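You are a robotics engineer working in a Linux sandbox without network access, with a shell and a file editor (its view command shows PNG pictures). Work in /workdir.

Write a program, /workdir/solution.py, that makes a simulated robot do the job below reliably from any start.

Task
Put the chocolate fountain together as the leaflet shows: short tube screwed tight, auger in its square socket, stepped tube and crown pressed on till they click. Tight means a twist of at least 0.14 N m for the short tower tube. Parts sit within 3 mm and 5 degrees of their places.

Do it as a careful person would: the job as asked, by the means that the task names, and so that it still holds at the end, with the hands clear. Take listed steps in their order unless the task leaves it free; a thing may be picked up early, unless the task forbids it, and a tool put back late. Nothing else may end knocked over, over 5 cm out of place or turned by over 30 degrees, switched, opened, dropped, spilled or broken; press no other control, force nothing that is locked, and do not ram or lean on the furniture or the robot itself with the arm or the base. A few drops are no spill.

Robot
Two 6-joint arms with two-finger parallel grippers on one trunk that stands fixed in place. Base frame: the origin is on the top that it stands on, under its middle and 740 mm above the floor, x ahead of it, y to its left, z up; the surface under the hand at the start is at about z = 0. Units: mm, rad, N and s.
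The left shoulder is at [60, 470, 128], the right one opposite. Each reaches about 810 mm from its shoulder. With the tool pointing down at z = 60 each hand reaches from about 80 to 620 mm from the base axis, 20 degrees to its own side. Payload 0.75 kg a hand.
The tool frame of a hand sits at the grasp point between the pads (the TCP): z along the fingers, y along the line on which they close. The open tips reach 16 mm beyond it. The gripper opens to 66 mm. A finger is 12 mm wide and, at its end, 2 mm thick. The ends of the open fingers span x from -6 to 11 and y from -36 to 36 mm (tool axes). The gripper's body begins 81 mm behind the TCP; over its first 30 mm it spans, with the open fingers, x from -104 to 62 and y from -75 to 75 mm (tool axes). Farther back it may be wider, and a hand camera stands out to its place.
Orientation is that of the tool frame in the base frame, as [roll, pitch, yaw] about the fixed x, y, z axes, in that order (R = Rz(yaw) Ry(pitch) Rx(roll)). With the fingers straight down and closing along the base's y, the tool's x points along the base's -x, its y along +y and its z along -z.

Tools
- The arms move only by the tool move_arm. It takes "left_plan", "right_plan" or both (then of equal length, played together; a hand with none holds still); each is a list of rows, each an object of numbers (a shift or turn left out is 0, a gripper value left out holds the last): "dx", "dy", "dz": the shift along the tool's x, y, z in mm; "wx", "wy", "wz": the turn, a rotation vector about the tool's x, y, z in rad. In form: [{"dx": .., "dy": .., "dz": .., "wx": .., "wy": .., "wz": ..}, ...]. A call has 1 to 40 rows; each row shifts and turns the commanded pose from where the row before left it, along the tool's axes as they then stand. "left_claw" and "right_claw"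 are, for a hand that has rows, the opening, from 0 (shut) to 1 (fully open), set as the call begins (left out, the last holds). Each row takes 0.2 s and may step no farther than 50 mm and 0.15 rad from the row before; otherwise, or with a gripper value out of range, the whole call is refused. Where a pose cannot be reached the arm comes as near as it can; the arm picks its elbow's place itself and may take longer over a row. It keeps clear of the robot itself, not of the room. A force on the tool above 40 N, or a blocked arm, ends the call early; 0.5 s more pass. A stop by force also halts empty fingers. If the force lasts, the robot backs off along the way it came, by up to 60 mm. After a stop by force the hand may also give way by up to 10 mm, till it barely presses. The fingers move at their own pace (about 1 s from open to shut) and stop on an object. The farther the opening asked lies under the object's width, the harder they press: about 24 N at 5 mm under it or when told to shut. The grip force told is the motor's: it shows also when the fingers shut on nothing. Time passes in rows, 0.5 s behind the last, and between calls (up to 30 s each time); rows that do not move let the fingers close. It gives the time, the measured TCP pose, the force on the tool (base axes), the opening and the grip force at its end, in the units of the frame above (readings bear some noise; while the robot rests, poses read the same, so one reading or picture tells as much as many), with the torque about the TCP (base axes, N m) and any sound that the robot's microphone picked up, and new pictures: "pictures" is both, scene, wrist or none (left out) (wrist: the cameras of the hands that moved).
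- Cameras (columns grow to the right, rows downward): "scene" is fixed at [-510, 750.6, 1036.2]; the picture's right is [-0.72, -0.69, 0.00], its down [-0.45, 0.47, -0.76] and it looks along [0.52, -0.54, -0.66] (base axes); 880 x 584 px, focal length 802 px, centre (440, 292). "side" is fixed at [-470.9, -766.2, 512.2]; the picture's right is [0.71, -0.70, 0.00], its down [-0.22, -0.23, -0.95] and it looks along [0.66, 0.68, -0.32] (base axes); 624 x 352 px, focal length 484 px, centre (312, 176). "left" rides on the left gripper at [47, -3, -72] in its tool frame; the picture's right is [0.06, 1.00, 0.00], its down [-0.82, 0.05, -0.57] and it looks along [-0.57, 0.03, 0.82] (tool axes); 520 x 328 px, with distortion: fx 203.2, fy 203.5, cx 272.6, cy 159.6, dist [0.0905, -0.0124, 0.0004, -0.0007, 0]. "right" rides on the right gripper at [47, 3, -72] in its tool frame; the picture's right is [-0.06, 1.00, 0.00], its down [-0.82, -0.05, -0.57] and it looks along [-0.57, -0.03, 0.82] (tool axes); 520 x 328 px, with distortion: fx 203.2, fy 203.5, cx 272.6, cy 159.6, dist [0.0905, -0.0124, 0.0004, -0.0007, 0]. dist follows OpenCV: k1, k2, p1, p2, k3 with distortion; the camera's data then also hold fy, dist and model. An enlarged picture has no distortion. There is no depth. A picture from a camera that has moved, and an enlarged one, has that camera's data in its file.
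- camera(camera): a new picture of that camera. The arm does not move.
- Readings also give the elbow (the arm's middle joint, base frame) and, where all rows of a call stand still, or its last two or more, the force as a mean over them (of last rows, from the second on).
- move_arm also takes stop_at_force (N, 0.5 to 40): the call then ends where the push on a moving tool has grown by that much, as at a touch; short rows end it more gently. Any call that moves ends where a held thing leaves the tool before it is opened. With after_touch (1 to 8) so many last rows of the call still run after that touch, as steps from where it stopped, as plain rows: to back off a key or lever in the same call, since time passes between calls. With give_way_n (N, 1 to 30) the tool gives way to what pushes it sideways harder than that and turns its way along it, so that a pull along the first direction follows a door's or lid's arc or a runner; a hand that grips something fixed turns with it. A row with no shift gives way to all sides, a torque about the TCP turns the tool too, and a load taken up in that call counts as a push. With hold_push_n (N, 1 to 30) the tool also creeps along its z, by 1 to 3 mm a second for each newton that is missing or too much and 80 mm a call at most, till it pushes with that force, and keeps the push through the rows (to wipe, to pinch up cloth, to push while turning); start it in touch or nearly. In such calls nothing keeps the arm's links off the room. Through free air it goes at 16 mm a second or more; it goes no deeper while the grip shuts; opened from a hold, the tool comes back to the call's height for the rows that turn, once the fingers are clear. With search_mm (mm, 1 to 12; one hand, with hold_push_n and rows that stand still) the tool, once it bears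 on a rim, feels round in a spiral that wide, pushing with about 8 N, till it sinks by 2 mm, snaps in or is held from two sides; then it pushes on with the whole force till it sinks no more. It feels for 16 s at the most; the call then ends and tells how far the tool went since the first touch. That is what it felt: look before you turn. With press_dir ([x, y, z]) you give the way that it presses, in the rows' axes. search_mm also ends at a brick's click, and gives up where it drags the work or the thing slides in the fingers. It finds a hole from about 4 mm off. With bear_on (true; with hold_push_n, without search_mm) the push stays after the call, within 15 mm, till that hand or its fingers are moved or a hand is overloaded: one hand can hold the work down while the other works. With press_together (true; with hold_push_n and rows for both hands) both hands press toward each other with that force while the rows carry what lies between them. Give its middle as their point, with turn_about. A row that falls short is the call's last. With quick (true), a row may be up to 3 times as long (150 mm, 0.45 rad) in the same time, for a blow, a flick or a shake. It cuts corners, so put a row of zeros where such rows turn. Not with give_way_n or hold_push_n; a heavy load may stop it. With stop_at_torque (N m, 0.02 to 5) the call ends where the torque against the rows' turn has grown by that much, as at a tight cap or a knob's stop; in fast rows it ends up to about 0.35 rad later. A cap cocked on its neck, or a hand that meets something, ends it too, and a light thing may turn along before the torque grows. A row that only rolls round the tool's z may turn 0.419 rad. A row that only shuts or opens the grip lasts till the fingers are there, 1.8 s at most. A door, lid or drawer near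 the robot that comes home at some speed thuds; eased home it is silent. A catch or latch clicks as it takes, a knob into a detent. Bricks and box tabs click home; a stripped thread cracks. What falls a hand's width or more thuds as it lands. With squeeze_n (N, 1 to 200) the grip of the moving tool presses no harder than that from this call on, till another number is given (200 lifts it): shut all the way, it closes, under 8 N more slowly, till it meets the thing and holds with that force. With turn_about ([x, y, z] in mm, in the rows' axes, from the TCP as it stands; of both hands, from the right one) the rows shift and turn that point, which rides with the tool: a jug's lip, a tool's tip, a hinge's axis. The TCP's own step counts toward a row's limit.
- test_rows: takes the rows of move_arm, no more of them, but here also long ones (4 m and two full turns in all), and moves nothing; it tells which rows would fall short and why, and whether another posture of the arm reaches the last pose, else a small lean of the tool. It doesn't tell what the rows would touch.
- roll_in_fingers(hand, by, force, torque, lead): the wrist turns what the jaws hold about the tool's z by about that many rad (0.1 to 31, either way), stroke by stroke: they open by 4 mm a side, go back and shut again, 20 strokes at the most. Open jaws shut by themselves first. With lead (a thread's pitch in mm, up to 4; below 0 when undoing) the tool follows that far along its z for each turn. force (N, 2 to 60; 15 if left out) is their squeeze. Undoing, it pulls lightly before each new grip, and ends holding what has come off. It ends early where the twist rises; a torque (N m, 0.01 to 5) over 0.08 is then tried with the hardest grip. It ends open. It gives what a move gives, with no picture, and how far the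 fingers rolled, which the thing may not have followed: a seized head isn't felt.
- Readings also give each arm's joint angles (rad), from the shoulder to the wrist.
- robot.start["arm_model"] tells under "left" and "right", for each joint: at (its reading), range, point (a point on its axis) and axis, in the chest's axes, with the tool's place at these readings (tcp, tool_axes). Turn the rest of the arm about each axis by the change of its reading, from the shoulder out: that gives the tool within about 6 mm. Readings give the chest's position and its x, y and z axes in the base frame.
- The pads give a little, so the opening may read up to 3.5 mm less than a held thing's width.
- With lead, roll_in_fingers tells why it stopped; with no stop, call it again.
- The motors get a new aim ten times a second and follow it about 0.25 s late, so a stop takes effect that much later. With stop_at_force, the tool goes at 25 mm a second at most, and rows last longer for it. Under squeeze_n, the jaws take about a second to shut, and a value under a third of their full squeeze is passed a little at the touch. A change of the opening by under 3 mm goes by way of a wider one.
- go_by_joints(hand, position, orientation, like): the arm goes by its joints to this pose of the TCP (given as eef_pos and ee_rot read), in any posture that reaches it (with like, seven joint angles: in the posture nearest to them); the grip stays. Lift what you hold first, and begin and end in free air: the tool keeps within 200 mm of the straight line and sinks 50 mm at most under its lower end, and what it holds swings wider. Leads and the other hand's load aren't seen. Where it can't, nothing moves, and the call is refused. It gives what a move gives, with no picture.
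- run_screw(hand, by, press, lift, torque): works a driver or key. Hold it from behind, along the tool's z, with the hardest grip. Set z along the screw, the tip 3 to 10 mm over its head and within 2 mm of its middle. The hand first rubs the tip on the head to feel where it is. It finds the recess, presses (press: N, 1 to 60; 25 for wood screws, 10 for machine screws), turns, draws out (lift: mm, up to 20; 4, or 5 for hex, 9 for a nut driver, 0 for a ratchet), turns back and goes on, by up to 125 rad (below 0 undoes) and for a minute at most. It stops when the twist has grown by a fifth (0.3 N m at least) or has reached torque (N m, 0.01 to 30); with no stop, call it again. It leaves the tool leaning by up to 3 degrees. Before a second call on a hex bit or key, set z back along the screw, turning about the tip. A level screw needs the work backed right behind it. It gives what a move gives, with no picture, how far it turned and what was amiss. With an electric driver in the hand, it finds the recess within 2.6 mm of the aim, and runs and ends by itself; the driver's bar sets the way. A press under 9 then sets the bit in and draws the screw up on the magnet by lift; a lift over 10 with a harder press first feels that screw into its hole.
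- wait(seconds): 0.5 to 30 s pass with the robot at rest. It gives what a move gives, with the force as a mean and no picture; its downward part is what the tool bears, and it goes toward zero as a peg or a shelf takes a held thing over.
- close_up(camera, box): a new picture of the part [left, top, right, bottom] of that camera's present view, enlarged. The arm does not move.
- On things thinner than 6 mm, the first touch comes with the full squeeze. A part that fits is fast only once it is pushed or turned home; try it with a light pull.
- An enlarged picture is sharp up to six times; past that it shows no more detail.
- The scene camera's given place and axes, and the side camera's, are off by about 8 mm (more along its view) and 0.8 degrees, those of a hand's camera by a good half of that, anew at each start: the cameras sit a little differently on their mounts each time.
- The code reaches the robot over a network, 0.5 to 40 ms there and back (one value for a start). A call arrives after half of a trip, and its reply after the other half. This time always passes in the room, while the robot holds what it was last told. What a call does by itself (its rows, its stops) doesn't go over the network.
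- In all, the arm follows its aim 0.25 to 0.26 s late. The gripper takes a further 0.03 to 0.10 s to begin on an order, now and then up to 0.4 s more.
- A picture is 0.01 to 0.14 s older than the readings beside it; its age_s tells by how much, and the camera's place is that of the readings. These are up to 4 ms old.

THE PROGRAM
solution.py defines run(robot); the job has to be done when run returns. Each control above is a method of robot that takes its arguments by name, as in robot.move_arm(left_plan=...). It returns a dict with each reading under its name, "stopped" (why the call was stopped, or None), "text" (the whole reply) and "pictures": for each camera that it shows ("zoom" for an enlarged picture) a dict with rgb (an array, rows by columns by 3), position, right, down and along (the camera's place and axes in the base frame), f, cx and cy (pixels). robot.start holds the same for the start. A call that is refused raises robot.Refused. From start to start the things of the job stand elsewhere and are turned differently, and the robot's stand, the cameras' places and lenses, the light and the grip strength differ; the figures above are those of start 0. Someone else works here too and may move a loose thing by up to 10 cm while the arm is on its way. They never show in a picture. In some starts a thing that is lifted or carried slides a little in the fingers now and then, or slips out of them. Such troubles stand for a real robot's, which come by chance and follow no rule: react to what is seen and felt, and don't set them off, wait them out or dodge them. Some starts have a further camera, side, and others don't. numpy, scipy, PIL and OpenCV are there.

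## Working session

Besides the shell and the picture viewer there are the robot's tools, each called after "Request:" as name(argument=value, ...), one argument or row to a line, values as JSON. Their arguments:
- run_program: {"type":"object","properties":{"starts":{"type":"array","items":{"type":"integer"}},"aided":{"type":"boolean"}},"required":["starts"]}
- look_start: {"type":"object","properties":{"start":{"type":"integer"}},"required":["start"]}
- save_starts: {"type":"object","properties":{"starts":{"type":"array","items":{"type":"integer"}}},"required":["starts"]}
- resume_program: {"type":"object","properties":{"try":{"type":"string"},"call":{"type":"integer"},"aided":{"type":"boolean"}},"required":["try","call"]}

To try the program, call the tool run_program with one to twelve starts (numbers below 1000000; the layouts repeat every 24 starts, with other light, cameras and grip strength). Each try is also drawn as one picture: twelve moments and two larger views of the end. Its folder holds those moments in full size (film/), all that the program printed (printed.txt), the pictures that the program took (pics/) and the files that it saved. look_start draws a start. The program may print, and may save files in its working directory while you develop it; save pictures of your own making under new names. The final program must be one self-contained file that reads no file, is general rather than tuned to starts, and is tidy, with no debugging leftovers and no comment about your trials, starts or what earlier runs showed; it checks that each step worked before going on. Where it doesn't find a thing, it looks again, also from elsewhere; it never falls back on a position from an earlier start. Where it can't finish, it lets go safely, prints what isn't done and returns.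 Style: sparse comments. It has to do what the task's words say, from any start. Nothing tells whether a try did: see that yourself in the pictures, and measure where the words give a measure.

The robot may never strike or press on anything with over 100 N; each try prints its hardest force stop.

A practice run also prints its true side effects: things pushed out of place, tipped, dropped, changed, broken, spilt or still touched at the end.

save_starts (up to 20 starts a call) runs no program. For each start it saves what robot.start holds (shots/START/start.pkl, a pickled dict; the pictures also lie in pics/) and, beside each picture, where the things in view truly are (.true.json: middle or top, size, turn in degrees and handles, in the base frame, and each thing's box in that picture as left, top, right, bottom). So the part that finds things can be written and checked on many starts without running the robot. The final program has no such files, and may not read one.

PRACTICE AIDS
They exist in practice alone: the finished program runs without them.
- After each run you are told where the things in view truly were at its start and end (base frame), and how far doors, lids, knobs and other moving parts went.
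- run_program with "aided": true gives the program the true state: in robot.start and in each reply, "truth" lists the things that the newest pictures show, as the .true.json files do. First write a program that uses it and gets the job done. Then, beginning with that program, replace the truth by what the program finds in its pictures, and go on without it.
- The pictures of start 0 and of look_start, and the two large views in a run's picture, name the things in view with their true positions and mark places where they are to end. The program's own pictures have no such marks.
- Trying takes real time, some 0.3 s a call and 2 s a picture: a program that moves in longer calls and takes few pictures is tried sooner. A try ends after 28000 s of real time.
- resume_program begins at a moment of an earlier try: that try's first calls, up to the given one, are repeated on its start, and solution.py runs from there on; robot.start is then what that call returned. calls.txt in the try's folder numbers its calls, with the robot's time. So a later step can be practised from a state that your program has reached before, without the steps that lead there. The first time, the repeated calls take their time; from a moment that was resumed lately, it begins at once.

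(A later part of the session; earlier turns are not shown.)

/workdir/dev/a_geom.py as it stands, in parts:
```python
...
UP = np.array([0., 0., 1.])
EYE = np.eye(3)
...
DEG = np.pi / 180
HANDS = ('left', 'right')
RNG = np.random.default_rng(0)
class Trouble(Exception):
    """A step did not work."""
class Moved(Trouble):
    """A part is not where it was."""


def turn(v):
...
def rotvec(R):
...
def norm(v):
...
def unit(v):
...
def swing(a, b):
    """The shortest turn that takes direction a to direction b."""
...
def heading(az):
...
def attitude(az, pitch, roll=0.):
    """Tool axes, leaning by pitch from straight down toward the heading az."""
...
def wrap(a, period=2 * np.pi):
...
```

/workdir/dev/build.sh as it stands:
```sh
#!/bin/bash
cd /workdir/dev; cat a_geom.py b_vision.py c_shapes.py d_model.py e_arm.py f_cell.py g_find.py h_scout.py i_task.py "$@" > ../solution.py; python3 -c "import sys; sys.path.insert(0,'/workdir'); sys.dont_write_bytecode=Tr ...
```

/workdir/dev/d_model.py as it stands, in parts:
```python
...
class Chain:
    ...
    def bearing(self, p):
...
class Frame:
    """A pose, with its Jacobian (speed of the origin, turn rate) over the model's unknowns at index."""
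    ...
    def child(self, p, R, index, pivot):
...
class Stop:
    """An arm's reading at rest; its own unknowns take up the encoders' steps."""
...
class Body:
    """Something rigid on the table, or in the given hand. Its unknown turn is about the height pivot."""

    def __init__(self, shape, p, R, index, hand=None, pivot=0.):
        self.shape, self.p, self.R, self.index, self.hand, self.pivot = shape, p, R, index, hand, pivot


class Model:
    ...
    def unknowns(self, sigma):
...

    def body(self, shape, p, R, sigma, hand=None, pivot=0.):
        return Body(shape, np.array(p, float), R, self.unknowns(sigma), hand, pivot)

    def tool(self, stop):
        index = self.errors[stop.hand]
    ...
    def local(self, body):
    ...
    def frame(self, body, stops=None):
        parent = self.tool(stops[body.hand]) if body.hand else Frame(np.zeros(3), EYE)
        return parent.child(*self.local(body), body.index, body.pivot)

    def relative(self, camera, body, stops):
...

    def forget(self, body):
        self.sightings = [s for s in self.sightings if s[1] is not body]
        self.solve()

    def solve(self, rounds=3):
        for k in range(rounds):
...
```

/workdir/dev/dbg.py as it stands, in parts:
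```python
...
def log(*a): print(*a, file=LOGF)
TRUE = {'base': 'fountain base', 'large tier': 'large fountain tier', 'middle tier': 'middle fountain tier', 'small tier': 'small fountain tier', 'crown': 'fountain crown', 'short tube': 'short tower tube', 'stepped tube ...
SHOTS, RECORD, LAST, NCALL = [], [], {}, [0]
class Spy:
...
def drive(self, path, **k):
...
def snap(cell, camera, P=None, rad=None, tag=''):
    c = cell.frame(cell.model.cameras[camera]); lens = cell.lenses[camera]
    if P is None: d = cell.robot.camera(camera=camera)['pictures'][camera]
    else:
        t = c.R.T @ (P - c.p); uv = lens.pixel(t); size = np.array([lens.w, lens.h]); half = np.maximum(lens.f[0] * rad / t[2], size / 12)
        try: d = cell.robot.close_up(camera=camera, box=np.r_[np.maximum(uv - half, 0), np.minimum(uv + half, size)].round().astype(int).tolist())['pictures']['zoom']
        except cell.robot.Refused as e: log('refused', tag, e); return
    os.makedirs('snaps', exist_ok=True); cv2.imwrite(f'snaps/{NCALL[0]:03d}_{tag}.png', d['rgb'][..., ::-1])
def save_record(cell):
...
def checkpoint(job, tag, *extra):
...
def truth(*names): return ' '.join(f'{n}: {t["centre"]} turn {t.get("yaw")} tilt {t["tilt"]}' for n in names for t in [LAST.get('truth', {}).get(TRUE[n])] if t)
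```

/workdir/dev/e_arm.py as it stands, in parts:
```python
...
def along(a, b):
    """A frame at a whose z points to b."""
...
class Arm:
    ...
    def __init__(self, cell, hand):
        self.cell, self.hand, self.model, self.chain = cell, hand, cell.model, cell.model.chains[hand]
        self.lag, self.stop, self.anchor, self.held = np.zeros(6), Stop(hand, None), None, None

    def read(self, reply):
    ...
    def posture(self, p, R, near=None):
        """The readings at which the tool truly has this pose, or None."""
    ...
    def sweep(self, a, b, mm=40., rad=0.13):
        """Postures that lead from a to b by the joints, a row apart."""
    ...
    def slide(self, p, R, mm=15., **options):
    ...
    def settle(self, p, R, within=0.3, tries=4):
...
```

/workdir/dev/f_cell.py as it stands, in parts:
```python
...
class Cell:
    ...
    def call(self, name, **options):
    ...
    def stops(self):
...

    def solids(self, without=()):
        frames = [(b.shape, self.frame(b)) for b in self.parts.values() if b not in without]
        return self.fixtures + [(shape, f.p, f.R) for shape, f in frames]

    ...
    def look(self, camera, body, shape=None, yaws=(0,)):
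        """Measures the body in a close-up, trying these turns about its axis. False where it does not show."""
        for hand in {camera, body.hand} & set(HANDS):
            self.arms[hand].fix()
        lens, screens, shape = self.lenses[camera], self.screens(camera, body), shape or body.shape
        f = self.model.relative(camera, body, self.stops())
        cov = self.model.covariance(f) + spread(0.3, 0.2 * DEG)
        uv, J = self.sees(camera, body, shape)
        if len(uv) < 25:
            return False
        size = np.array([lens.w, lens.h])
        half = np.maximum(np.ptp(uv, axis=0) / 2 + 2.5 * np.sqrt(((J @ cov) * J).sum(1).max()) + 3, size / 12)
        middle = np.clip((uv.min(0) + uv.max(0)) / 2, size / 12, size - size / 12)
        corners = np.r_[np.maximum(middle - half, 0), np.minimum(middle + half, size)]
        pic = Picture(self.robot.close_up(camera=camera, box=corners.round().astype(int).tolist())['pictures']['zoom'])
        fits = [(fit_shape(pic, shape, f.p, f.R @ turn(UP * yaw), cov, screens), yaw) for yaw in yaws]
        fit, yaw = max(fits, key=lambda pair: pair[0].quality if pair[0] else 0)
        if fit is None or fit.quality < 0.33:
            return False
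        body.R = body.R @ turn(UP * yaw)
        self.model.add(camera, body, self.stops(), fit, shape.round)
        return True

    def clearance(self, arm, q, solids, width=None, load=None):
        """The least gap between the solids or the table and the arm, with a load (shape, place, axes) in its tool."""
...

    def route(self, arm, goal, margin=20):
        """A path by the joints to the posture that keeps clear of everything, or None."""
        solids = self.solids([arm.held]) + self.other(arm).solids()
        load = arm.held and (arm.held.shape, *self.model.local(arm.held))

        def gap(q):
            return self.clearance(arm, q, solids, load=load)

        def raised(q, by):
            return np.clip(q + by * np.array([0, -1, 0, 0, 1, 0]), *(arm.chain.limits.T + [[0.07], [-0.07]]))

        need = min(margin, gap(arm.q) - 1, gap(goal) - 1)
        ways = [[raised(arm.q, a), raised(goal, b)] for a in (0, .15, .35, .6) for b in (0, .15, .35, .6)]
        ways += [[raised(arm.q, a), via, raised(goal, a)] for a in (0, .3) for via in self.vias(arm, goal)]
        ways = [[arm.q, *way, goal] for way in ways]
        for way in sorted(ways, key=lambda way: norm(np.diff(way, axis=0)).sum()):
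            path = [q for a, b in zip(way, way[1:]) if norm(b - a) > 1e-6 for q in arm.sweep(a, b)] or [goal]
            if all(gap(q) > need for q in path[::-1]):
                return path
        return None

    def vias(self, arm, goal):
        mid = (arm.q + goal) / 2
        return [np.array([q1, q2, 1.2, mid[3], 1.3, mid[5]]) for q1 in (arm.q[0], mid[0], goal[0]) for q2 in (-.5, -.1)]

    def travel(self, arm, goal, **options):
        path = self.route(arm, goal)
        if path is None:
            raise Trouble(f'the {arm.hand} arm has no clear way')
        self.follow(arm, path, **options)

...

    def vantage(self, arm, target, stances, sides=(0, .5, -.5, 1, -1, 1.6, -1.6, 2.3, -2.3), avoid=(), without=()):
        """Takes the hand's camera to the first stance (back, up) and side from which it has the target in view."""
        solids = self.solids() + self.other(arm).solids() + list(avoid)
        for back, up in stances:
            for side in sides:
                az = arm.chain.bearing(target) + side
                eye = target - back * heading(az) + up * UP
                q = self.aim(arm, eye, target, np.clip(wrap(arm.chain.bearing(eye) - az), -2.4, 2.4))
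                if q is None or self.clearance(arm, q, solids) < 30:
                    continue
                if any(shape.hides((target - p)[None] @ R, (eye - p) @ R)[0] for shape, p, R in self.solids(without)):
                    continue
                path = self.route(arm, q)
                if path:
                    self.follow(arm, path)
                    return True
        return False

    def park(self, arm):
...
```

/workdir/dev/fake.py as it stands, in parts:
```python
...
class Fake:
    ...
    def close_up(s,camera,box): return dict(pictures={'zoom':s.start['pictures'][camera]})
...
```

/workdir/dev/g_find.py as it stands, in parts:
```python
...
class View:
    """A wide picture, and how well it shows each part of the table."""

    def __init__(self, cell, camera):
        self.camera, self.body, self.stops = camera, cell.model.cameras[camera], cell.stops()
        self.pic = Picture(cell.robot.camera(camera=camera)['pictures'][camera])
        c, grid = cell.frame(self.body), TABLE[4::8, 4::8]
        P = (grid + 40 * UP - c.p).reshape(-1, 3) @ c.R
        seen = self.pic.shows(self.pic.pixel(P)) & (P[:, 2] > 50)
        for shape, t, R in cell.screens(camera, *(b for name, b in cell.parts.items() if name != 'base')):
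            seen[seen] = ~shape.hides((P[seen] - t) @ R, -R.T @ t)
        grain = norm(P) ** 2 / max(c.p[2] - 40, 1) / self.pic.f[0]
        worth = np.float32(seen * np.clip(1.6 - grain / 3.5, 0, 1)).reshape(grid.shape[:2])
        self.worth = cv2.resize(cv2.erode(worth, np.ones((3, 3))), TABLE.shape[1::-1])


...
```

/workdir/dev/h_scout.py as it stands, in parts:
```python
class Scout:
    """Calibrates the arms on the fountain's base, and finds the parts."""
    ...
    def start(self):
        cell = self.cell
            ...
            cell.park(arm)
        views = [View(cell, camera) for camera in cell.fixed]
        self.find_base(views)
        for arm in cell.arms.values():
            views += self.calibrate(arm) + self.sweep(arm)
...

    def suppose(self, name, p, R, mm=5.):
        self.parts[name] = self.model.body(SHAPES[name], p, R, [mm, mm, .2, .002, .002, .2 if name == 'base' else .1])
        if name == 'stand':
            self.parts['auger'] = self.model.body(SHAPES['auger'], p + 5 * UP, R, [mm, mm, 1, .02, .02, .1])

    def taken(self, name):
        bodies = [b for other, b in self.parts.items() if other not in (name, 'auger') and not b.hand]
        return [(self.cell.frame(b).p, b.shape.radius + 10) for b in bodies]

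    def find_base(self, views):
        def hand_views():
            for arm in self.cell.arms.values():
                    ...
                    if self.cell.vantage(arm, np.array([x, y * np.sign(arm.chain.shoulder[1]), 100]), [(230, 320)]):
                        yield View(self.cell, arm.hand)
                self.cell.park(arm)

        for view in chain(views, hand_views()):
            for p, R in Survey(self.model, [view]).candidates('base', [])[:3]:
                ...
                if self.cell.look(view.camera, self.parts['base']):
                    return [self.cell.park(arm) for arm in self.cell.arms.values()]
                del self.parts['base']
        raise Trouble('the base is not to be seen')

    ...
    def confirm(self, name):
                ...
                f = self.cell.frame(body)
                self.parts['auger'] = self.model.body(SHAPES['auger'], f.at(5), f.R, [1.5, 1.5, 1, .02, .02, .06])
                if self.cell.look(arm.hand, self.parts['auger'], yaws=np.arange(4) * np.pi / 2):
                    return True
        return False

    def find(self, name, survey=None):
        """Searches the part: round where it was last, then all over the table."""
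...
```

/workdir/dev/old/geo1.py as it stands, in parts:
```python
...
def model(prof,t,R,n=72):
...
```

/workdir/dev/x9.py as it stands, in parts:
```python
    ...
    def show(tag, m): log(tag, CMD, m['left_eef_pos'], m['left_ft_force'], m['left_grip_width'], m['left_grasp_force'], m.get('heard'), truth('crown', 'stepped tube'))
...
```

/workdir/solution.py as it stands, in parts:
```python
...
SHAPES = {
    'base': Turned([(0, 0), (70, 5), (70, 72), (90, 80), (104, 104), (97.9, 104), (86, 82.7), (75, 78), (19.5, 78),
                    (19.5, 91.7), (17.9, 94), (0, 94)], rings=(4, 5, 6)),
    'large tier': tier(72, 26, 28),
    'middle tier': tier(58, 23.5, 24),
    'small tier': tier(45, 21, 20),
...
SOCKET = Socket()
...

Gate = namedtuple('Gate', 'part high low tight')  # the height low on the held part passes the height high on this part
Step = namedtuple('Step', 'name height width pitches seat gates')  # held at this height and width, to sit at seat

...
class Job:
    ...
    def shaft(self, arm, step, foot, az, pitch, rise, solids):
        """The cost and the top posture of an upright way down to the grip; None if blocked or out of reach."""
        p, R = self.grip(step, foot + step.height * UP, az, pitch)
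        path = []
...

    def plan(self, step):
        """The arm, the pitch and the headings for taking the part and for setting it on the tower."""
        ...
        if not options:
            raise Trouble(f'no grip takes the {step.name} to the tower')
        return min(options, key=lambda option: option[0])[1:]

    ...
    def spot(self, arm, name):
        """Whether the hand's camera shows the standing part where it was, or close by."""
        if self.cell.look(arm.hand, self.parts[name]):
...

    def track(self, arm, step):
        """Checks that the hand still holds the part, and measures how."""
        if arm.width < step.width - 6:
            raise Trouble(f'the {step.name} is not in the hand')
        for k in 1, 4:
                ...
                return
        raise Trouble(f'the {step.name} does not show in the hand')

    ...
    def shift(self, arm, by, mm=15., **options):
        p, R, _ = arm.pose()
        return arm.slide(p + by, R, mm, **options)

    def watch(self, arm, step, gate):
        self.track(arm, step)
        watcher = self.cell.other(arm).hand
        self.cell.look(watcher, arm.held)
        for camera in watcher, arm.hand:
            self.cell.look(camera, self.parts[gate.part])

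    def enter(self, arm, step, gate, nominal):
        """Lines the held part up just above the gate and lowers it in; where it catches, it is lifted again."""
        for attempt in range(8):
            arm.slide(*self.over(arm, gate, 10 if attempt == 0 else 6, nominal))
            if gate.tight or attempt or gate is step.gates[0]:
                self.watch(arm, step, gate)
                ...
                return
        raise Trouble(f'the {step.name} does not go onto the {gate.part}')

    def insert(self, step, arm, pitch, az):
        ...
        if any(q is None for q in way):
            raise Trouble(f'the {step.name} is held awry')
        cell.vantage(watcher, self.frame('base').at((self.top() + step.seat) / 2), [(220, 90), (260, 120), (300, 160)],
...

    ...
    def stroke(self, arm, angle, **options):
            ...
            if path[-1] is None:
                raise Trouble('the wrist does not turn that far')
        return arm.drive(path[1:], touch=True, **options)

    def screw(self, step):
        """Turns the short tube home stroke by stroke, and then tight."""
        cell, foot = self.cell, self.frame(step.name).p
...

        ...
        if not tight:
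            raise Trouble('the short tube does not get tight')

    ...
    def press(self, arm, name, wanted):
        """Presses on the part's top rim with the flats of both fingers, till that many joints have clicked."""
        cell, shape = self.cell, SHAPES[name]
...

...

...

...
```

```bash
cd /workdir/dev; cp i_task.py old/i_task_v1.py; python3 - <<'EOF'
s=open('d_model.py').read()
s=s.replace('''    """Something rigid on the table, or in the given hand. Its unknown turn is about the height pivot."""

    def __init__(self, shape, p, R, index, hand=None, pivot=0.):
        self.shape, self.p, self.R, self.index, self.hand, self.pivot = shape, p, R, index, hand, pivot
''','''    """Something rigid on the table, in a hand or on a parent. Its unknown turn is about the height pivot."""

    def __init__(self, shape, p, R, index, hand=None, parent=None, pivot=0.):
        self.shape, self.p, self.R, self.index = shape, p, R, index
        self.hand, self.parent, self.pivot = hand, parent, pivot
''')
s=s.replace('''    def body(self, shape, p, R, sigma, hand=None, pivot=0.):
        return Body(shape, np.array(p, float), R, self.unknowns(sigma), hand, pivot)

''','')
s=s.replace('''        parent = self.tool(stops[body.hand]) if body.hand else Frame(np.zeros(3), EYE)
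        return parent.child(*self.local(body), body.index, body.pivot)
''','''        return self.support(body, stops).child(*self.local(body), body.index, body.pivot)

    def support(self, body, stops):
        if body.hand:
            return self.tool(stops[body.hand])
        return self.frame(body.parent) if body.parent else Frame(np.zeros(3), EYE)
''')
s=s.replace('''    def forget(self, body):
        self.sightings = [s for s in self.sightings if s[1] is not body]
        self.solve()

''','')
open('d_model.py','w').write(s)

s=open('f_cell.py').read()
s=s.replace('''    def solids(self, without=()):
        frames = [(b.shape, self.frame(b)) for b in self.parts.values() if b not in without]
''','''    def place(self, name, p, R, sigma, hand=None, parent=None, pivot=0.):
        """Takes the part to be at this pose, give or take sigma. What sits on it goes along."""
        old, body = self.parts.get(name), Body(SHAPES[name], p, R, self.model.unknowns(sigma), hand, parent, pivot)
        f = self.model.support(body, self.stops())
        body.p, body.R = f.R.T @ (p - f.p), f.R.T @ R
        for other, b in self.parts.items():
            if old and b.parent is old:
                self.parts[other] = Body(b.shape, b.p, b.R, b.index, None, body, b.pivot)
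        self.parts[name] = body
        return body

    def renew(self, name, sigma, pivot=0.):
        """Lets the part's pose be unknown again by that much."""
        old, f = self.parts[name], self.frame(self.parts[name])
        return self.place(name, f.p, f.R, sigma, old.hand, old.parent, pivot)

    def solids(self, without=()):
        frames = [(b.shape, self.frame(b)) for b in self.parts.values() if b not in without]
''')
s=s.replace("self.robot.close_up(camera=camera, box=corners.round().astype(int).tolist())['pictures']['zoom'])","self.call('close_up', camera=camera, box=corners.round().astype(int).tolist())['pictures']['zoom'])")
a=s.index("        need = min(margin"); b=s.index("    def vias(")
s=s[:a]+'''        p, R, _ = arm.pose()
        aside = [arm.posture(p + 50 * heading(az), R, arm.q) for az in np.arange(8) * np.pi / 4]
        ways = [[raised(arm.q, a), raised(goal, b)] for a in (0, .15, .35, .6) for b in (0, .15, .35, .6)]
        ways += [[raised(arm.q, a), via, raised(goal, a)] for a in (0, .3) for via in self.vias(arm, goal)]
        ways += [[q, raised(q, a), raised(goal, .15)] for q in aside if q is not None for a in (.35, .6)]
        ways = sorted(([arm.q, *way, goal] for way in ways), key=lambda way: norm(np.diff(way, axis=0)).sum())
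        for margin in margins:
            need = min(margin, gap(arm.q) - 1, gap(goal) - 1)
            for way in ways:
                path = [q for a, b in zip(way, way[1:]) if norm(b - a) > 1e-6 for q in arm.sweep(a, b)] or [goal]
                if all(gap(q) > need for q in path[::-1]):
                    return path
        return None

'''+s[b:]
s=s.replace("def route(self, arm, goal, margin=20):","def route(self, arm, goal, margins=(20,)):")
s=s.replace("        path = self.route(arm, goal)\n        if path is None:","        path = None if goal is None else self.route(arm, goal, (20, 8))\n        if path is None:")
s=s.replace("axes)\n\n\n    def vantage","axes)\n\n    def vantage")
open('f_cell.py','w').write(s)

s=open('e_arm.py').read()
s=s.replace("self.lag, self.stop, self.anchor, self.held = np.zeros(6), Stop(hand, None), None, None\n","""self.lag, self.stop, self.anchor = np.zeros(6), Stop(hand, None), None

    @property
    def held(self):
        return next((body for body in self.cell.parts.values() if body.hand == self.hand), None)
""")
open('e_arm.py','w').write(s)

s=open('g_find.py').read()
s=s.replace("cell.robot.camera(camera=camera)","cell.call('camera', camera=camera)")
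open('g_find.py','w').write(s)

s=open('h_scout.py').read()
s=s.replace("""        self.parts[name] = self.model.body(SHAPES[name], p, R, [mm, mm, .2, .002, .002, .2 if name == 'base' else .1])
        if name == 'stand':
            self.parts['auger'] = self.model.body(SHAPES['auger'], p + 5 * UP, R, [mm, mm, 1, .02, .02, .1])
""","""        self.cell.place(name, p, R, [mm, mm, .2, .002, .002, .2 if name == 'base' else .1])
        if name == 'stand':
            self.cell.place('auger', p + 5 * UP, R, [mm, mm, 1, .02, .02, .1])
""")
s=s.replace("""                self.parts['auger'] = self.model.body(SHAPES['auger'], f.at(5), f.R, [1.5, 1.5, 1, .02, .02, .06])
                if self.cell.look(arm.hand, self.parts['auger'], yaws=np.arange(4) * np.pi / 2):
""","""                auger = self.cell.place('auger', f.at(5), f.R, [1.5, 1.5, 1, .02, .02, .06])
                if self.cell.look(arm.hand, auger, yaws=np.arange(4) * np.pi / 2):
""")
s=s.replace("""                    return [self.cell.park(arm) for arm in self.cell.arms.values()]
                del self.parts['base']
""","""                    return self.cell.clear()
""")
s=s.replace("    def find_base(self, views):\n","    def find_base(self):\n").replace("chain(views, hand_views())","chain((View(self.cell, camera) for camera in self.cell.fixed), hand_views())")
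s=s.replace("""        views = [View(cell, camera) for camera in cell.fixed]
        self.find_base(views)
""","""        self.find_base()
        views = [View(cell, camera) for camera in cell.fixed]
""")
s=s.replace("if other not in (name, 'auger') and not b.hand]","if other not in (name, 'auger') and not b.hand and not b.parent]")
open('h_scout.py','w').write(s)
s=open('g_find.py').read()
s=s.replace("def __init__(self, cell, camera):\n        self.camera, self.body","def __init__(self, cell, camera, screens=('base',)):\n        self.camera, self.body")
s=s.replace("if name != 'base')):","if name not in screens)):")
open('g_find.py','w').write(s)
s=open('h_scout.py').read()
s=s.replace("yield View(self.cell, arm.hand)\n","yield View(self.cell, arm.hand, ())\n").replace("chain((View(self.cell, camera) for","chain((View(self.cell, camera, ()) for")
open('h_scout.py','w').write(s)
open('f_cell.py','a').write('''
    def clear(self):
        for arm in sorted(self.arms.values(), key=lambda arm: -arm.pose()[0][2]):
            self.park(arm)
''')
EOF
cat > i_task.py <<'EOF'


# ---------------------------------------------------------------- the job

Gate = namedtuple('Gate', 'part high low tight')  # the height low on the held part passes the height high on this part
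Step = namedtuple('Step', 'name height width pitches seat gates')  # held at this height and width, to sit at seat
Plan = namedtuple('Plan', 'arm pitch pick put')  # the hand's lean, and its headings at both ends of the way

STEPS = [
    Step('short tube', 43, 50, (0, 25, 40), 78, [Gate('base', 94, 0, True)]),
    Step('auger', 180, 11.5, (25, 35, 45), 78, [Gate('short tube', 75, 0, False), Gate('base', 94, 0, True)]),
    Step('large tier', 36, 52, (58,), 107, [Gate('auger', 191, 26.8, False), Gate('short tube', 75, 26.8, True)]),
    Step('stepped tube', 55, 40, (35, 45), 141,
         [Gate('auger', 191, 0, False), Gate('auger', 163, 0, False), Gate('short tube', 75, 0, True)]),
    Step('middle tier', 32, 47, (40, 30, 50), 155.2,
         [Gate('auger', 191, 22.8, False), Gate('stepped tube', 112, 22.8, False),
          Gate('stepped tube', 74, 22.8, True)]),
    Step('small tier', 28, 42, (25, 35, 45), 197.2,
         [Gate('auger', 191, 18.8, False), Gate('stepped tube', 112, 18.8, True)]),
    Step('crown', 26, 54, (25, 35, 45), 241, [Gate('auger', 191, 0, False), Gate('stepped tube', 112, 0, True)]),
]
SNAPPING = {'stepped tube': (104, 18), 'crown': (26, 36)}  # where it can be gripped on the tower; the opening to press
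LEAD = 3.2
PAD = np.array([2.7, 0, 9])
STILL = [{'dx': 0.}]


class Job:
    def __init__(self, robot):
        self.cell = Cell(robot)
        self.scout, self.model, self.parts = Scout(self.cell), self.cell.model, self.cell.parts
        self.done, self.plan, self.home = [], None, None

    def frame(self, name):
        return self.cell.frame(self.parts[name])

    def tower(self):
        return [body for name, body in self.parts.items() if name == 'base' or body.parent]

    def top(self):
        return max(self.cell.frame(body).p[2] + body.shape.height for body in self.tower())

    def seat(self, step):
        return self.frame('base').at(step.seat)

    # ---- choosing a grip

    def grip(self, point, az, pitch):
        """The tool's pose that holds a part at that point."""
        R = attitude(az, pitch * DEG)
        return point - R @ (PAD if pitch else PAD * UP), R

    def rise(self, step):
        """How far above its grip the hand comes in, and how far it lifts the part."""
        if self.parts[step.name].parent:
            return self.top() + 15 - self.frame(step.name).p[2]
        return SHAPES[step.name].height - step.height + 35

    def shaft(self, arm, step, foot, az, pitch, rise, solids):
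        """The cost and the top posture of an upright way down to the grip; None if blocked or out of reach."""
        p, R = self.grip(foot + step.height * UP, az, pitch)
        path = []
        for z in np.linspace(rise, 0, 3):
            path.append(arm.posture(p + z * UP, R, path[-1] if path else None))
            if path[-1] is None or arm.chain.room(path[-1]) < 0.1:
                return None
        gap = min(self.cell.clearance(arm, q, solids, 66) for q in path)
        if gap < 4 or abs(path[-1] - path[0]).max() > 1.2:
            return None
        room = min(arm.chain.room(q) for q in path)
        return 30 / min(gap, 25) + 0.2 / room + norm(path[-1] - path[0]), path[0]

    def choose(self, step):
        """The best plan for taking the part from where it stands to the tower."""
        part, at, seat = self.parts[step.name], self.frame(step.name), self.seat(step)
        twist, ways = rotvec(self.frame('base').R @ at.R.T)[2], np.arange(-12, 12) * 15 * DEG
        rest = self.cell.solids([part] + self.tower())
        solids = rest if part.parent else self.cell.solids([part] + [self.parts['stand']] * (step.name == 'auger'))
        options = []
        for arm in self.cell.arms.values():
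            for k, pitch in enumerate(step.pitches if norm(at.p - arm.chain.shoulder) < 780 else ()):
                puts = [(to, self.shaft(arm, step, seat, to, pitch, self.top() + 15 - seat[2], rest))
                        for to in arm.chain.bearing(seat) + ways[9:16]]
                puts = [(to, *way) for to, way in puts if way]
                for az in (arm.chain.bearing(seat) - twist + ways) if puts else ():
                    pick = self.shaft(arm, step, at.p, az, pitch, self.rise(step), solids)
                    for to, cost, q in puts if pick else ():
                        if part.shape.round or abs(wrap(az + twist - to, np.pi / 2)) < 0.01:
                            cost += pick[0] + 0.3 * norm(q - pick[1]) + 0.2 * abs(q[5]) + 0.3 * k
                            options.append((cost + 2 * (pitch > step.pitches[0] == 0), Plan(arm, pitch, az, to)))
        if not options:
            raise Trouble(f'no grip takes the {step.name} to the tower')
        return min(options, key=lambda option: option[0])[1]

    # ---- keeping track of things

    def spot(self, arm, name):
        """Whether the hand's camera shows the standing part where it was, or close by."""
        look = self.cell.look
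        return look(arm.hand, self.parts[name]) or look(arm.hand, self.cell.renew(name, [8, 8, .5, .01, .01, .1]))

    def track(self, arm, step):
        """Checks that the hand still holds the part, and measures how."""
        if arm.width < step.width - 6:
            raise Trouble(f'the {step.name} is not in the hand')
        for camera, k in (arm.hand, 1), (arm.hand, 4), (self.cell.other(arm).hand, 3):
            if self.cell.look(camera, self.cell.renew(step.name, k * np.array([2, .7, 2, .015, .06, .015]), step.height)):
                return
        raise Trouble(f'the {step.name} does not show in the hand')

    def resight(self, *cameras):
        """Measures the base anew, as it may have been shifted."""
        base = self.cell.renew('base', [10, 10, .2, .002, .002, .05])
        if not sum(self.cell.look(camera, base) for camera in cameras):
            raise Moved('base')

    def read_socket(self, arm):
        """Looks down the short tube at how the square socket is turned."""
        self.cell.park(self.cell.other(arm))
        for side in 0, 0.7, -0.7:
            for _ in range(2):
                mouth = self.frame('base').at(94)
                if self.cell.vantage(arm, mouth, [(5, 200), (15, 200), (25, 200)], [side], without=self.tower()):
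                    self.resight(arm.hand)
                if norm(self.frame('base').at(94) - mouth) < 8:
                    break
            base = self.cell.renew('base', [.5, .5, .2, .002, .002, .2])
            if self.cell.look(arm.hand, base, SOCKET, np.arange(4) * np.pi / 8):
                return self.cell.look(arm.hand, base)
        raise Trouble('the socket does not show')

    def station(self, arm, step, avoid):
        """Takes the hand's camera to where it has the tower from the side."""
        target = self.frame('base').at((self.top() + step.seat) / 2)
        self.cell.vantage(arm, target, [(220, 90), (260, 120), (300, 160), (200, 200)], (0, .4, -.4, .8, -.8),
                          avoid, self.tower())

    def measure(self, step):
        """How far the part on the tower is beside and above its seat, and its lean; None where it does not show."""
        for k in 1, 3:
            body = self.cell.renew(step.name, k * np.array([1.5, 1.5, 3, .02, .02, .05]), step.height)
            if sum(self.cell.look(hand, body) for hand in HANDS):
                f = self.cell.frame(body)
                off = f.at(body.shape.height / 2) - self.seat(step) - UP * body.shape.height / 2
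                log('MEASURE', step.name, off, np.degrees(swing(UP, f.R[:, 2])), self.cell.snaps, truth(step.name, 'base'))
                return norm(off[:2]), off[2], norm(swing(UP, f.R[:, 2]))
        return None

    def sits(self, step):
        found = self.measure(step)
        return found and found[0] < 2.5 and abs(found[1]) < 2.2 and found[2] < 4 * DEG

    # ---- handling

    def shift(self, arm, by, mm=15., **options):
        p, R, _ = arm.pose()
        return arm.slide(p + by, R, mm, **options)

    def take(self, step):
        cell, (arm, pitch, az, _), rise = self.cell, self.plan, self.rise(step)

        def aim(above):
            p, R = self.grip(self.frame(step.name).at(step.height), az, pitch)
            return p + above * UP, R

        cell.park(cell.other(arm))
        cell.travel(arm, arm.posture(*aim(rise)), claw=66)
        if not self.spot(arm, step.name):
            raise Moved(step.name)
        arm.settle(*aim(rise - 12), 2.5, 2)
        arm.slide(*aim(6), touch=True)
        arm.settle(*aim(0), 1.2, 3)
        if not self.spot(arm, step.name):
            arm.slide(*aim(rise))
            raise Moved(step.name)
        arm.settle(*aim(0), 2, 2)
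        arm.call(STILL * 5, claw=0)
        f, (p, R, _) = self.frame(step.name), arm.pose()
        if not self.parts[step.name].parent:
            self.home = f.p, attitude(az, pitch * DEG)
        cell.place(step.name, f.p, f.R, [1] * 6, arm.hand)
        arm.slide(p + rise * UP, R)
        self.track(arm, step)

    def upright(self, arm, point, low, nominal):
        """The tool's pose near nominal that holds the part upright, with its height low at the point."""
        p, R = self.model.local(arm.held)
        axes = turn(swing(nominal @ R[:, 2], UP)) @ nominal
        if not arm.held.shape.round:
            below = self.frame('base' if norm((point - self.frame('base').p)[:2]) < 30 else 'stand')
            axes = turn(UP * wrap(rotvec(below.R @ (axes @ R).T)[2], np.pi / 2)) @ axes
        return point - axes @ (p + low * R[:, 2]), axes

    def over(self, gate, above):
        arm, pitch, _, az = self.plan
        return self.upright(arm, self.frame(gate.part).at(gate.high) + above * UP, gate.low, attitude(az, pitch * DEG))

    def offset(self, gate):
        return self.cell.frame(self.plan.arm.held).at(gate.low) - self.frame(gate.part).at(gate.high)

    def watch(self, step, gate):
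        arm, watcher = self.plan.arm, self.cell.other(self.plan.arm)
        self.track(arm, step)
        self.cell.look(watcher.hand, arm.held)
        for camera in watcher.hand, arm.hand:
            self.cell.look(camera, self.parts[gate.part])

    def enter(self, step, gate):
        """Lines the held part up just above the gate and lowers it in; where it catches, it is lifted again."""
        arm = self.plan.arm
        for attempt in range(8):
            arm.slide(*self.over(gate, 10 if attempt == 0 else 6), touch=attempt > 0)
            if attempt > 1:
                self.resight(self.cell.other(arm).hand, arm.hand)
            if gate.tight or attempt or gate is step.gates[0]:
                self.watch(step, gate)
            arm.slide(*self.over(gate, 4))
            aside = RNG.normal(size=3) * [.5, .5, 0] * (attempt > 2)
            for _ in range(6):
                e = self.offset(gate) + aside
                if norm(e[:2]) < (0.6 if gate.tight else 1.5):
                    break
                self.shift(arm, -e * [1, 1, 0] - UP * (max(0.3, e[2] - 4) if e[2] > 1 else e[2] - 5))
            e = self.offset(gate) + aside
            self.shift(arm, -e * [.5, .5, 0] - UP * (e[2] + 8), 2.5, touch=True)
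            if gate.tight or arm.width < step.width - 6:
                self.track(arm, step)
            log('gate', gate, attempt, e, '->', self.offset(gate))
            if self.offset(gate)[2] < -3.5:
                return
        raise Trouble(f'the {step.name} does not go onto the {gate.part}')

    def lower(self, step):
        """Lowers the part to its seat, with a little more push each time."""
        arm, gate = self.plan.arm, step.gates[-1]
        for push in 2, 4, 7, 10:
            depth = self.seat(step)[2] + gate.low - self.frame(gate.part).at(gate.high)[2]
            arm.slide(*self.over(gate, depth - push), 4, touch=True)
            self.track(arm, step)
            log('SEAT', push, self.offset(gate) - depth * UP, self.cell.snaps, truth(step.name))
            if self.offset(gate)[2] - depth < 2 and (self.cell.snaps or step.name not in SNAPPING):
                break

    def insert(self, step):
        cell, arm, first = self.cell, self.plan.arm, step.gates[0]
        watcher = cell.other(arm)
        if step.name == 'auger':
            self.read_socket(watcher)
        hover = self.top() + 15 - self.frame(first.part).at(first.high)[2] + first.low
        way = [arm.posture(*self.over(gate, above)) for gate, above in ((first, hover), (step.gates[-1], -10))]
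        if any(q is None for q in way):
            raise Awry(f'the {step.name} is held awry')
        self.station(watcher, step, [solid for q in way for solid in arm.solids(q)])
        self.resight(watcher.hand)
        cell.travel(arm, arm.posture(*self.over(first, hover)))
        self.track(arm, step)
        before = self.frame('base').p
        self.resight(watcher.hand)
        if norm(self.frame('base').p - before) > 10:
            raise Moved('base')
        for gate in step.gates:
            self.enter(step, gate)
        if step.name not in ('short tube', 'crown'):
            self.lower(step)
        self.let_go(arm, step, self.parts['base'])

    def let_go(self, arm, step, parent=None):
        f = self.frame(step.name)
        arm.call(STILL * 5, claw=66)
        self.cell.place(step.name, f.p, f.R, [1, 1, 3, .02, .02, .05], parent=parent)

    def withdraw(self, arm):
        """Draws an open hand that is at the tower back from it, in the plane between its fingers."""
        p, R, _ = arm.pose()
        if norm((p - self.frame('base').p)[:2]) < 40 and p[2] < self.top() + 25:
            back = unit(np.cross(UP, R[:, 1]))
            arm.slide(p + 15 * UP + 70 * back - 20 * R[:, 2], R, touch=True)

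    def set_down(self, step):
        """Puts the held part back where it was taken."""
        cell, arm, (foot, nominal) = self.cell, self.plan.arm, self.home
        cell.park(cell.other(arm))
        cell.travel(arm, arm.posture(*self.upright(arm, foot + self.rise(step) * UP, 0, nominal)))
        self.track(arm, step)
        arm.settle(*self.upright(arm, foot + 22 * UP, 0, nominal), 0.8, 5)
        arm.slide(*self.upright(arm, foot - 3 * UP, 0, nominal), 4, touch=True)
        self.let_go(arm, step)
        self.shift(arm, self.rise(step) * UP)

    # ---- fastening

    def stroke(self, arm, angle, **options):
        """Turns the gripped short tube clockwise about its axis, following the thread."""
        (p, R, _), axis, path = arm.pose(), self.frame('short tube').at(50), [arm.q]
        for a in np.linspace(0, angle, int(angle / 0.14) + 2)[1:]:
            spin, sink = turn(-a * UP), a * LEAD / 2 / np.pi + min(a, 1)
            path.append(arm.posture(axis + spin @ (p - axis) - sink * UP, spin @ R, path[-1]))
            if path[-1] is None:
                raise Trouble('the wrist does not turn that far')
        arm.drive(path[1:], touch=True, **options)

    def centre(self, arm, step, roll):
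        """Rolls the open hand round the short tube and centres it. Returns the twist read with nothing to turn."""
        arm.drive(arm.sweep(arm.q, np.r_[arm.q[:5], roll - 0.15]))
        arm.drive([arm.q + [0, 0, 0, 0, 0, 0.1]])
        idle = arm.twist
        self.resight(arm.hand)
        found = self.measure(step)
        if not found or found[0] > 4 or found[1] > 14:
            raise Trouble('the short tube is not on the boss')
        R = arm.pose(np.r_[arm.q[:5], roll])[1]
        arm.settle(self.frame(step.name).at(48), turn(swing(R[:, 2], -UP)) @ R, 0.8, 4)
        return idle

    def screw(self, step):
        """Turns the short tube home stroke by stroke, and then tight."""
        cell, foot, peaks = self.cell, self.frame(step.name).p, []
        arm = min(cell.arms.values(), key=lambda arm: norm(foot - arm.chain.shoulder) + 0.1 * norm(foot - arm.pose()[0]))
        square = attitude(arm.chain.bearing(foot), 0)
        self.withdraw(cell.other(arm))
        cell.park(cell.other(arm))
        if arm.pose()[1][2, 2] > -0.98 or norm(arm.pose()[0] - foot) > 80:
            self.withdraw(arm)
            cell.travel(arm, arm.posture(foot + 65 * UP + 65 * square[:, 0], square), claw=66)
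            self.resight(arm.hand)
            arm.slide(self.frame(step.name).at(55), square)
        try:
            for _ in range(9):
                idle, left = self.centre(arm, step, -2.7), (self.frame(step.name).p - self.seat(step))[2]
                arm.call(STILL * 5, claw=0)
                if left > 1:
                    self.stroke(arm, min((left - 0.6) * 2 * np.pi / LEAD, 5.2), stop_at_torque=0.15)
                for _ in range(30 if left <= 1 else 0):
                    self.stroke(arm, 0.08)
                    log('   twist', arm.twist, idle)
                    peaks += [arm.twist - idle] * (arm.twist - idle > 0.25)
                    if sum(peaks) > 0.6:
                        break
                arm.call(STILL * 4, claw=66)
                if peaks:
                    return
            raise Trouble('the short tube does not get tight')
        finally:
            arm.drive(arm.sweep(arm.q, np.r_[arm.q[:5], 0]), claw=66)

    def press(self, step, joints):
        """Presses on the part's top rim with the flats of both fingers, till that many joints have clicked."""
        cell, arm, height = self.cell, self.plan.arm, SHAPES[step.name].height
        R = attitude(arm.chain.bearing(self.seat(step)) + 0.5 * np.sign(arm.chain.shoulder[1]), 70 * DEG)

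        def pose(above):
            return self.frame(step.name).at(height + above) - R @ [10.7, 0, 8.3], R

        cell.travel(arm, arm.posture(*pose(40)), claw=SNAPPING[step.name][1])
        self.resight(cell.other(arm).hand)
        self.measure(step)
        arm.settle(*pose(8), 1, 4)
        for above in range(2, -20, -3):
            arm.slide(*pose(above), 3, touch=True)
            log('PRESS', above, cell.snaps, truth(step.name, 'stepped tube', 'base'))
            if cell.snaps >= joints:
                break
        arm.slide(*pose(40), touch=True)

    def loosen(self, step):
        """Lifts the part a little and lets it down again, so that a joint that has not clicked starts afresh."""
        arm, pitch, _, az = self.plan
        p, R = self.grip(self.frame(step.name).at(SNAPPING[step.name][0]), az, pitch)
        self.cell.travel(arm, arm.posture(p + 50 * UP, R), claw=66)
        arm.settle(p, R, 1, 4)
        arm.call(STILL * 5, claw=0)
        for pull in range(3, 30, 2):
            arm.slide(p + pull * UP, R, touch=True)
            if arm.pose()[0][2] > p[2] + 4:
                break
        arm.slide(p + 3 * UP, R, touch=True)
        arm.call(STILL * 5, claw=66)
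        self.withdraw(arm)

    def latch(self, step):
        """Sees to it that the part's joint and all those below it have clicked."""
        joints = list(SNAPPING).index(step.name) + 1
        for attempt in range(5):
            if self.cell.snaps >= joints:
                return
            if attempt:
                self.loosen(step)
            self.press(step, joints)
        if self.cell.snaps < joints:
            raise Trouble(f'the {step.name} does not click')

    # ---- the steps

    def mount(self, step):
        for attempt in range(6):
            try:
                if not self.parts[step.name].parent:
                    if not self.parts[step.name].hand:
                        self.plan = self.choose(step)
                        log('=====', step.name, self.plan.arm.hand, self.plan.pitch, np.degrees(wrap(np.array(self.plan[2:]))))
                        self.take(step)
                    self.insert(step)
                return self.finish(step)
            except Trouble as trouble:
                log('TROUBLE', repr(trouble), truth(step.name, 'base'))
                print(step.name, repr(trouble))
                self.recover(step, trouble)
        raise Trouble(f'the {step.name} is not in its place')

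    def finish(self, step):
        if step.name == 'short tube':
            self.screw(step)
        for arm in self.cell.arms.values():
            self.withdraw(arm)
        if step.name in SNAPPING or step.name == 'small tier':
            self.latch(STEPS[3] if step.name == 'small tier' else step)
        self.resight(*HANDS)
        if not self.sits(step):
            raise Askew(f'the {step.name} does not sit right')

    def recover(self, step, trouble):
        cell, body = self.cell, self.parts[step.name]
        lost = body.hand and cell.arms[body.hand].width < step.width - 6
        if body.hand:
            arm = cell.arms[body.hand]
            if norm((arm.pose()[0] - self.frame('base').p)[:2]) < 60:
                self.shift(arm, UP * max(self.top() + 15 - self.frame(step.name).p[2], 1), touch=True)
            if lost:
                arm.call(STILL, claw=66)
                cell.place(step.name, self.seat(step), EYE, [2, 2, 5, .03, .03, .1], parent=self.parts['base'])
            elif isinstance(trouble, Awry):
                self.set_down(step)
        for arm in cell.arms.values():
            if not arm.held:
                self.withdraw(arm)
        if trouble.args == ('base',):
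            cell.clear()
            self.scout.find_base()
        elif isinstance(trouble, Moved):
            self.scout.find('stand' if step.name == 'auger' else step.name)
        elif lost or isinstance(trouble, Askew):
            self.locate(step)

    def locate(self, step):
        """Looks for a part that has got away: on the tower, and then on the table."""
        for arm in self.cell.arms.values():
            self.station(arm, step, ())
        self.resight(*HANDS)
        if self.sits(step):
            return
        if self.measure(step):
            self.plan = self.choose(step)
            return self.take(step)
        self.cell.place(step.name, self.home[0], EYE, [5, 5, .2, .002, .002, .1])
        self.scout.find('stand' if step.name == 'auger' else step.name)

    def run(self):
        self.scout.start()
        for step in STEPS:
            self.mount(step)
            self.done.append(step.name)
        self.cell.clear()
EOF
python3 - <<'EOF'
s=open('/workdir/dev/a_geom.py').read()
s=s.replace('''    """A part is not where it was."""
''','''    """The named part is not where it was."""


class Awry(Trouble):
    """A part has turned too far in the fingers."""


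class Askew(Trouble):
    """A part on the tower does not sit right."""
''')
open('/workdir/dev/a_geom.py','w').write(s)
EOF
cat > x11.py <<'EOF'


_mount = Job.mount
def mount(self, step):
    self.cell.arms['left'].call(STILL); checkpoint(self, 'before ' + step.name); _mount(self, step)
Job.mount = mount
def run(robot):
    t0 = time.time(); job = Job(Spy(robot))
    try: job.run(); print('ALL DONE', job.cell.snaps)
    except Exception as e: log(traceback.format_exc()); print('FAILED', repr(e))
    finally: save_record(job.cell); print('real', round(time.time() - t0), 'cpu', round(time.process_time()))
EOF
./build.sh dbg.py x11.py; python3 -m pyflakes ../solution.py 2>/dev/null | head
```

```text
(no output)
```

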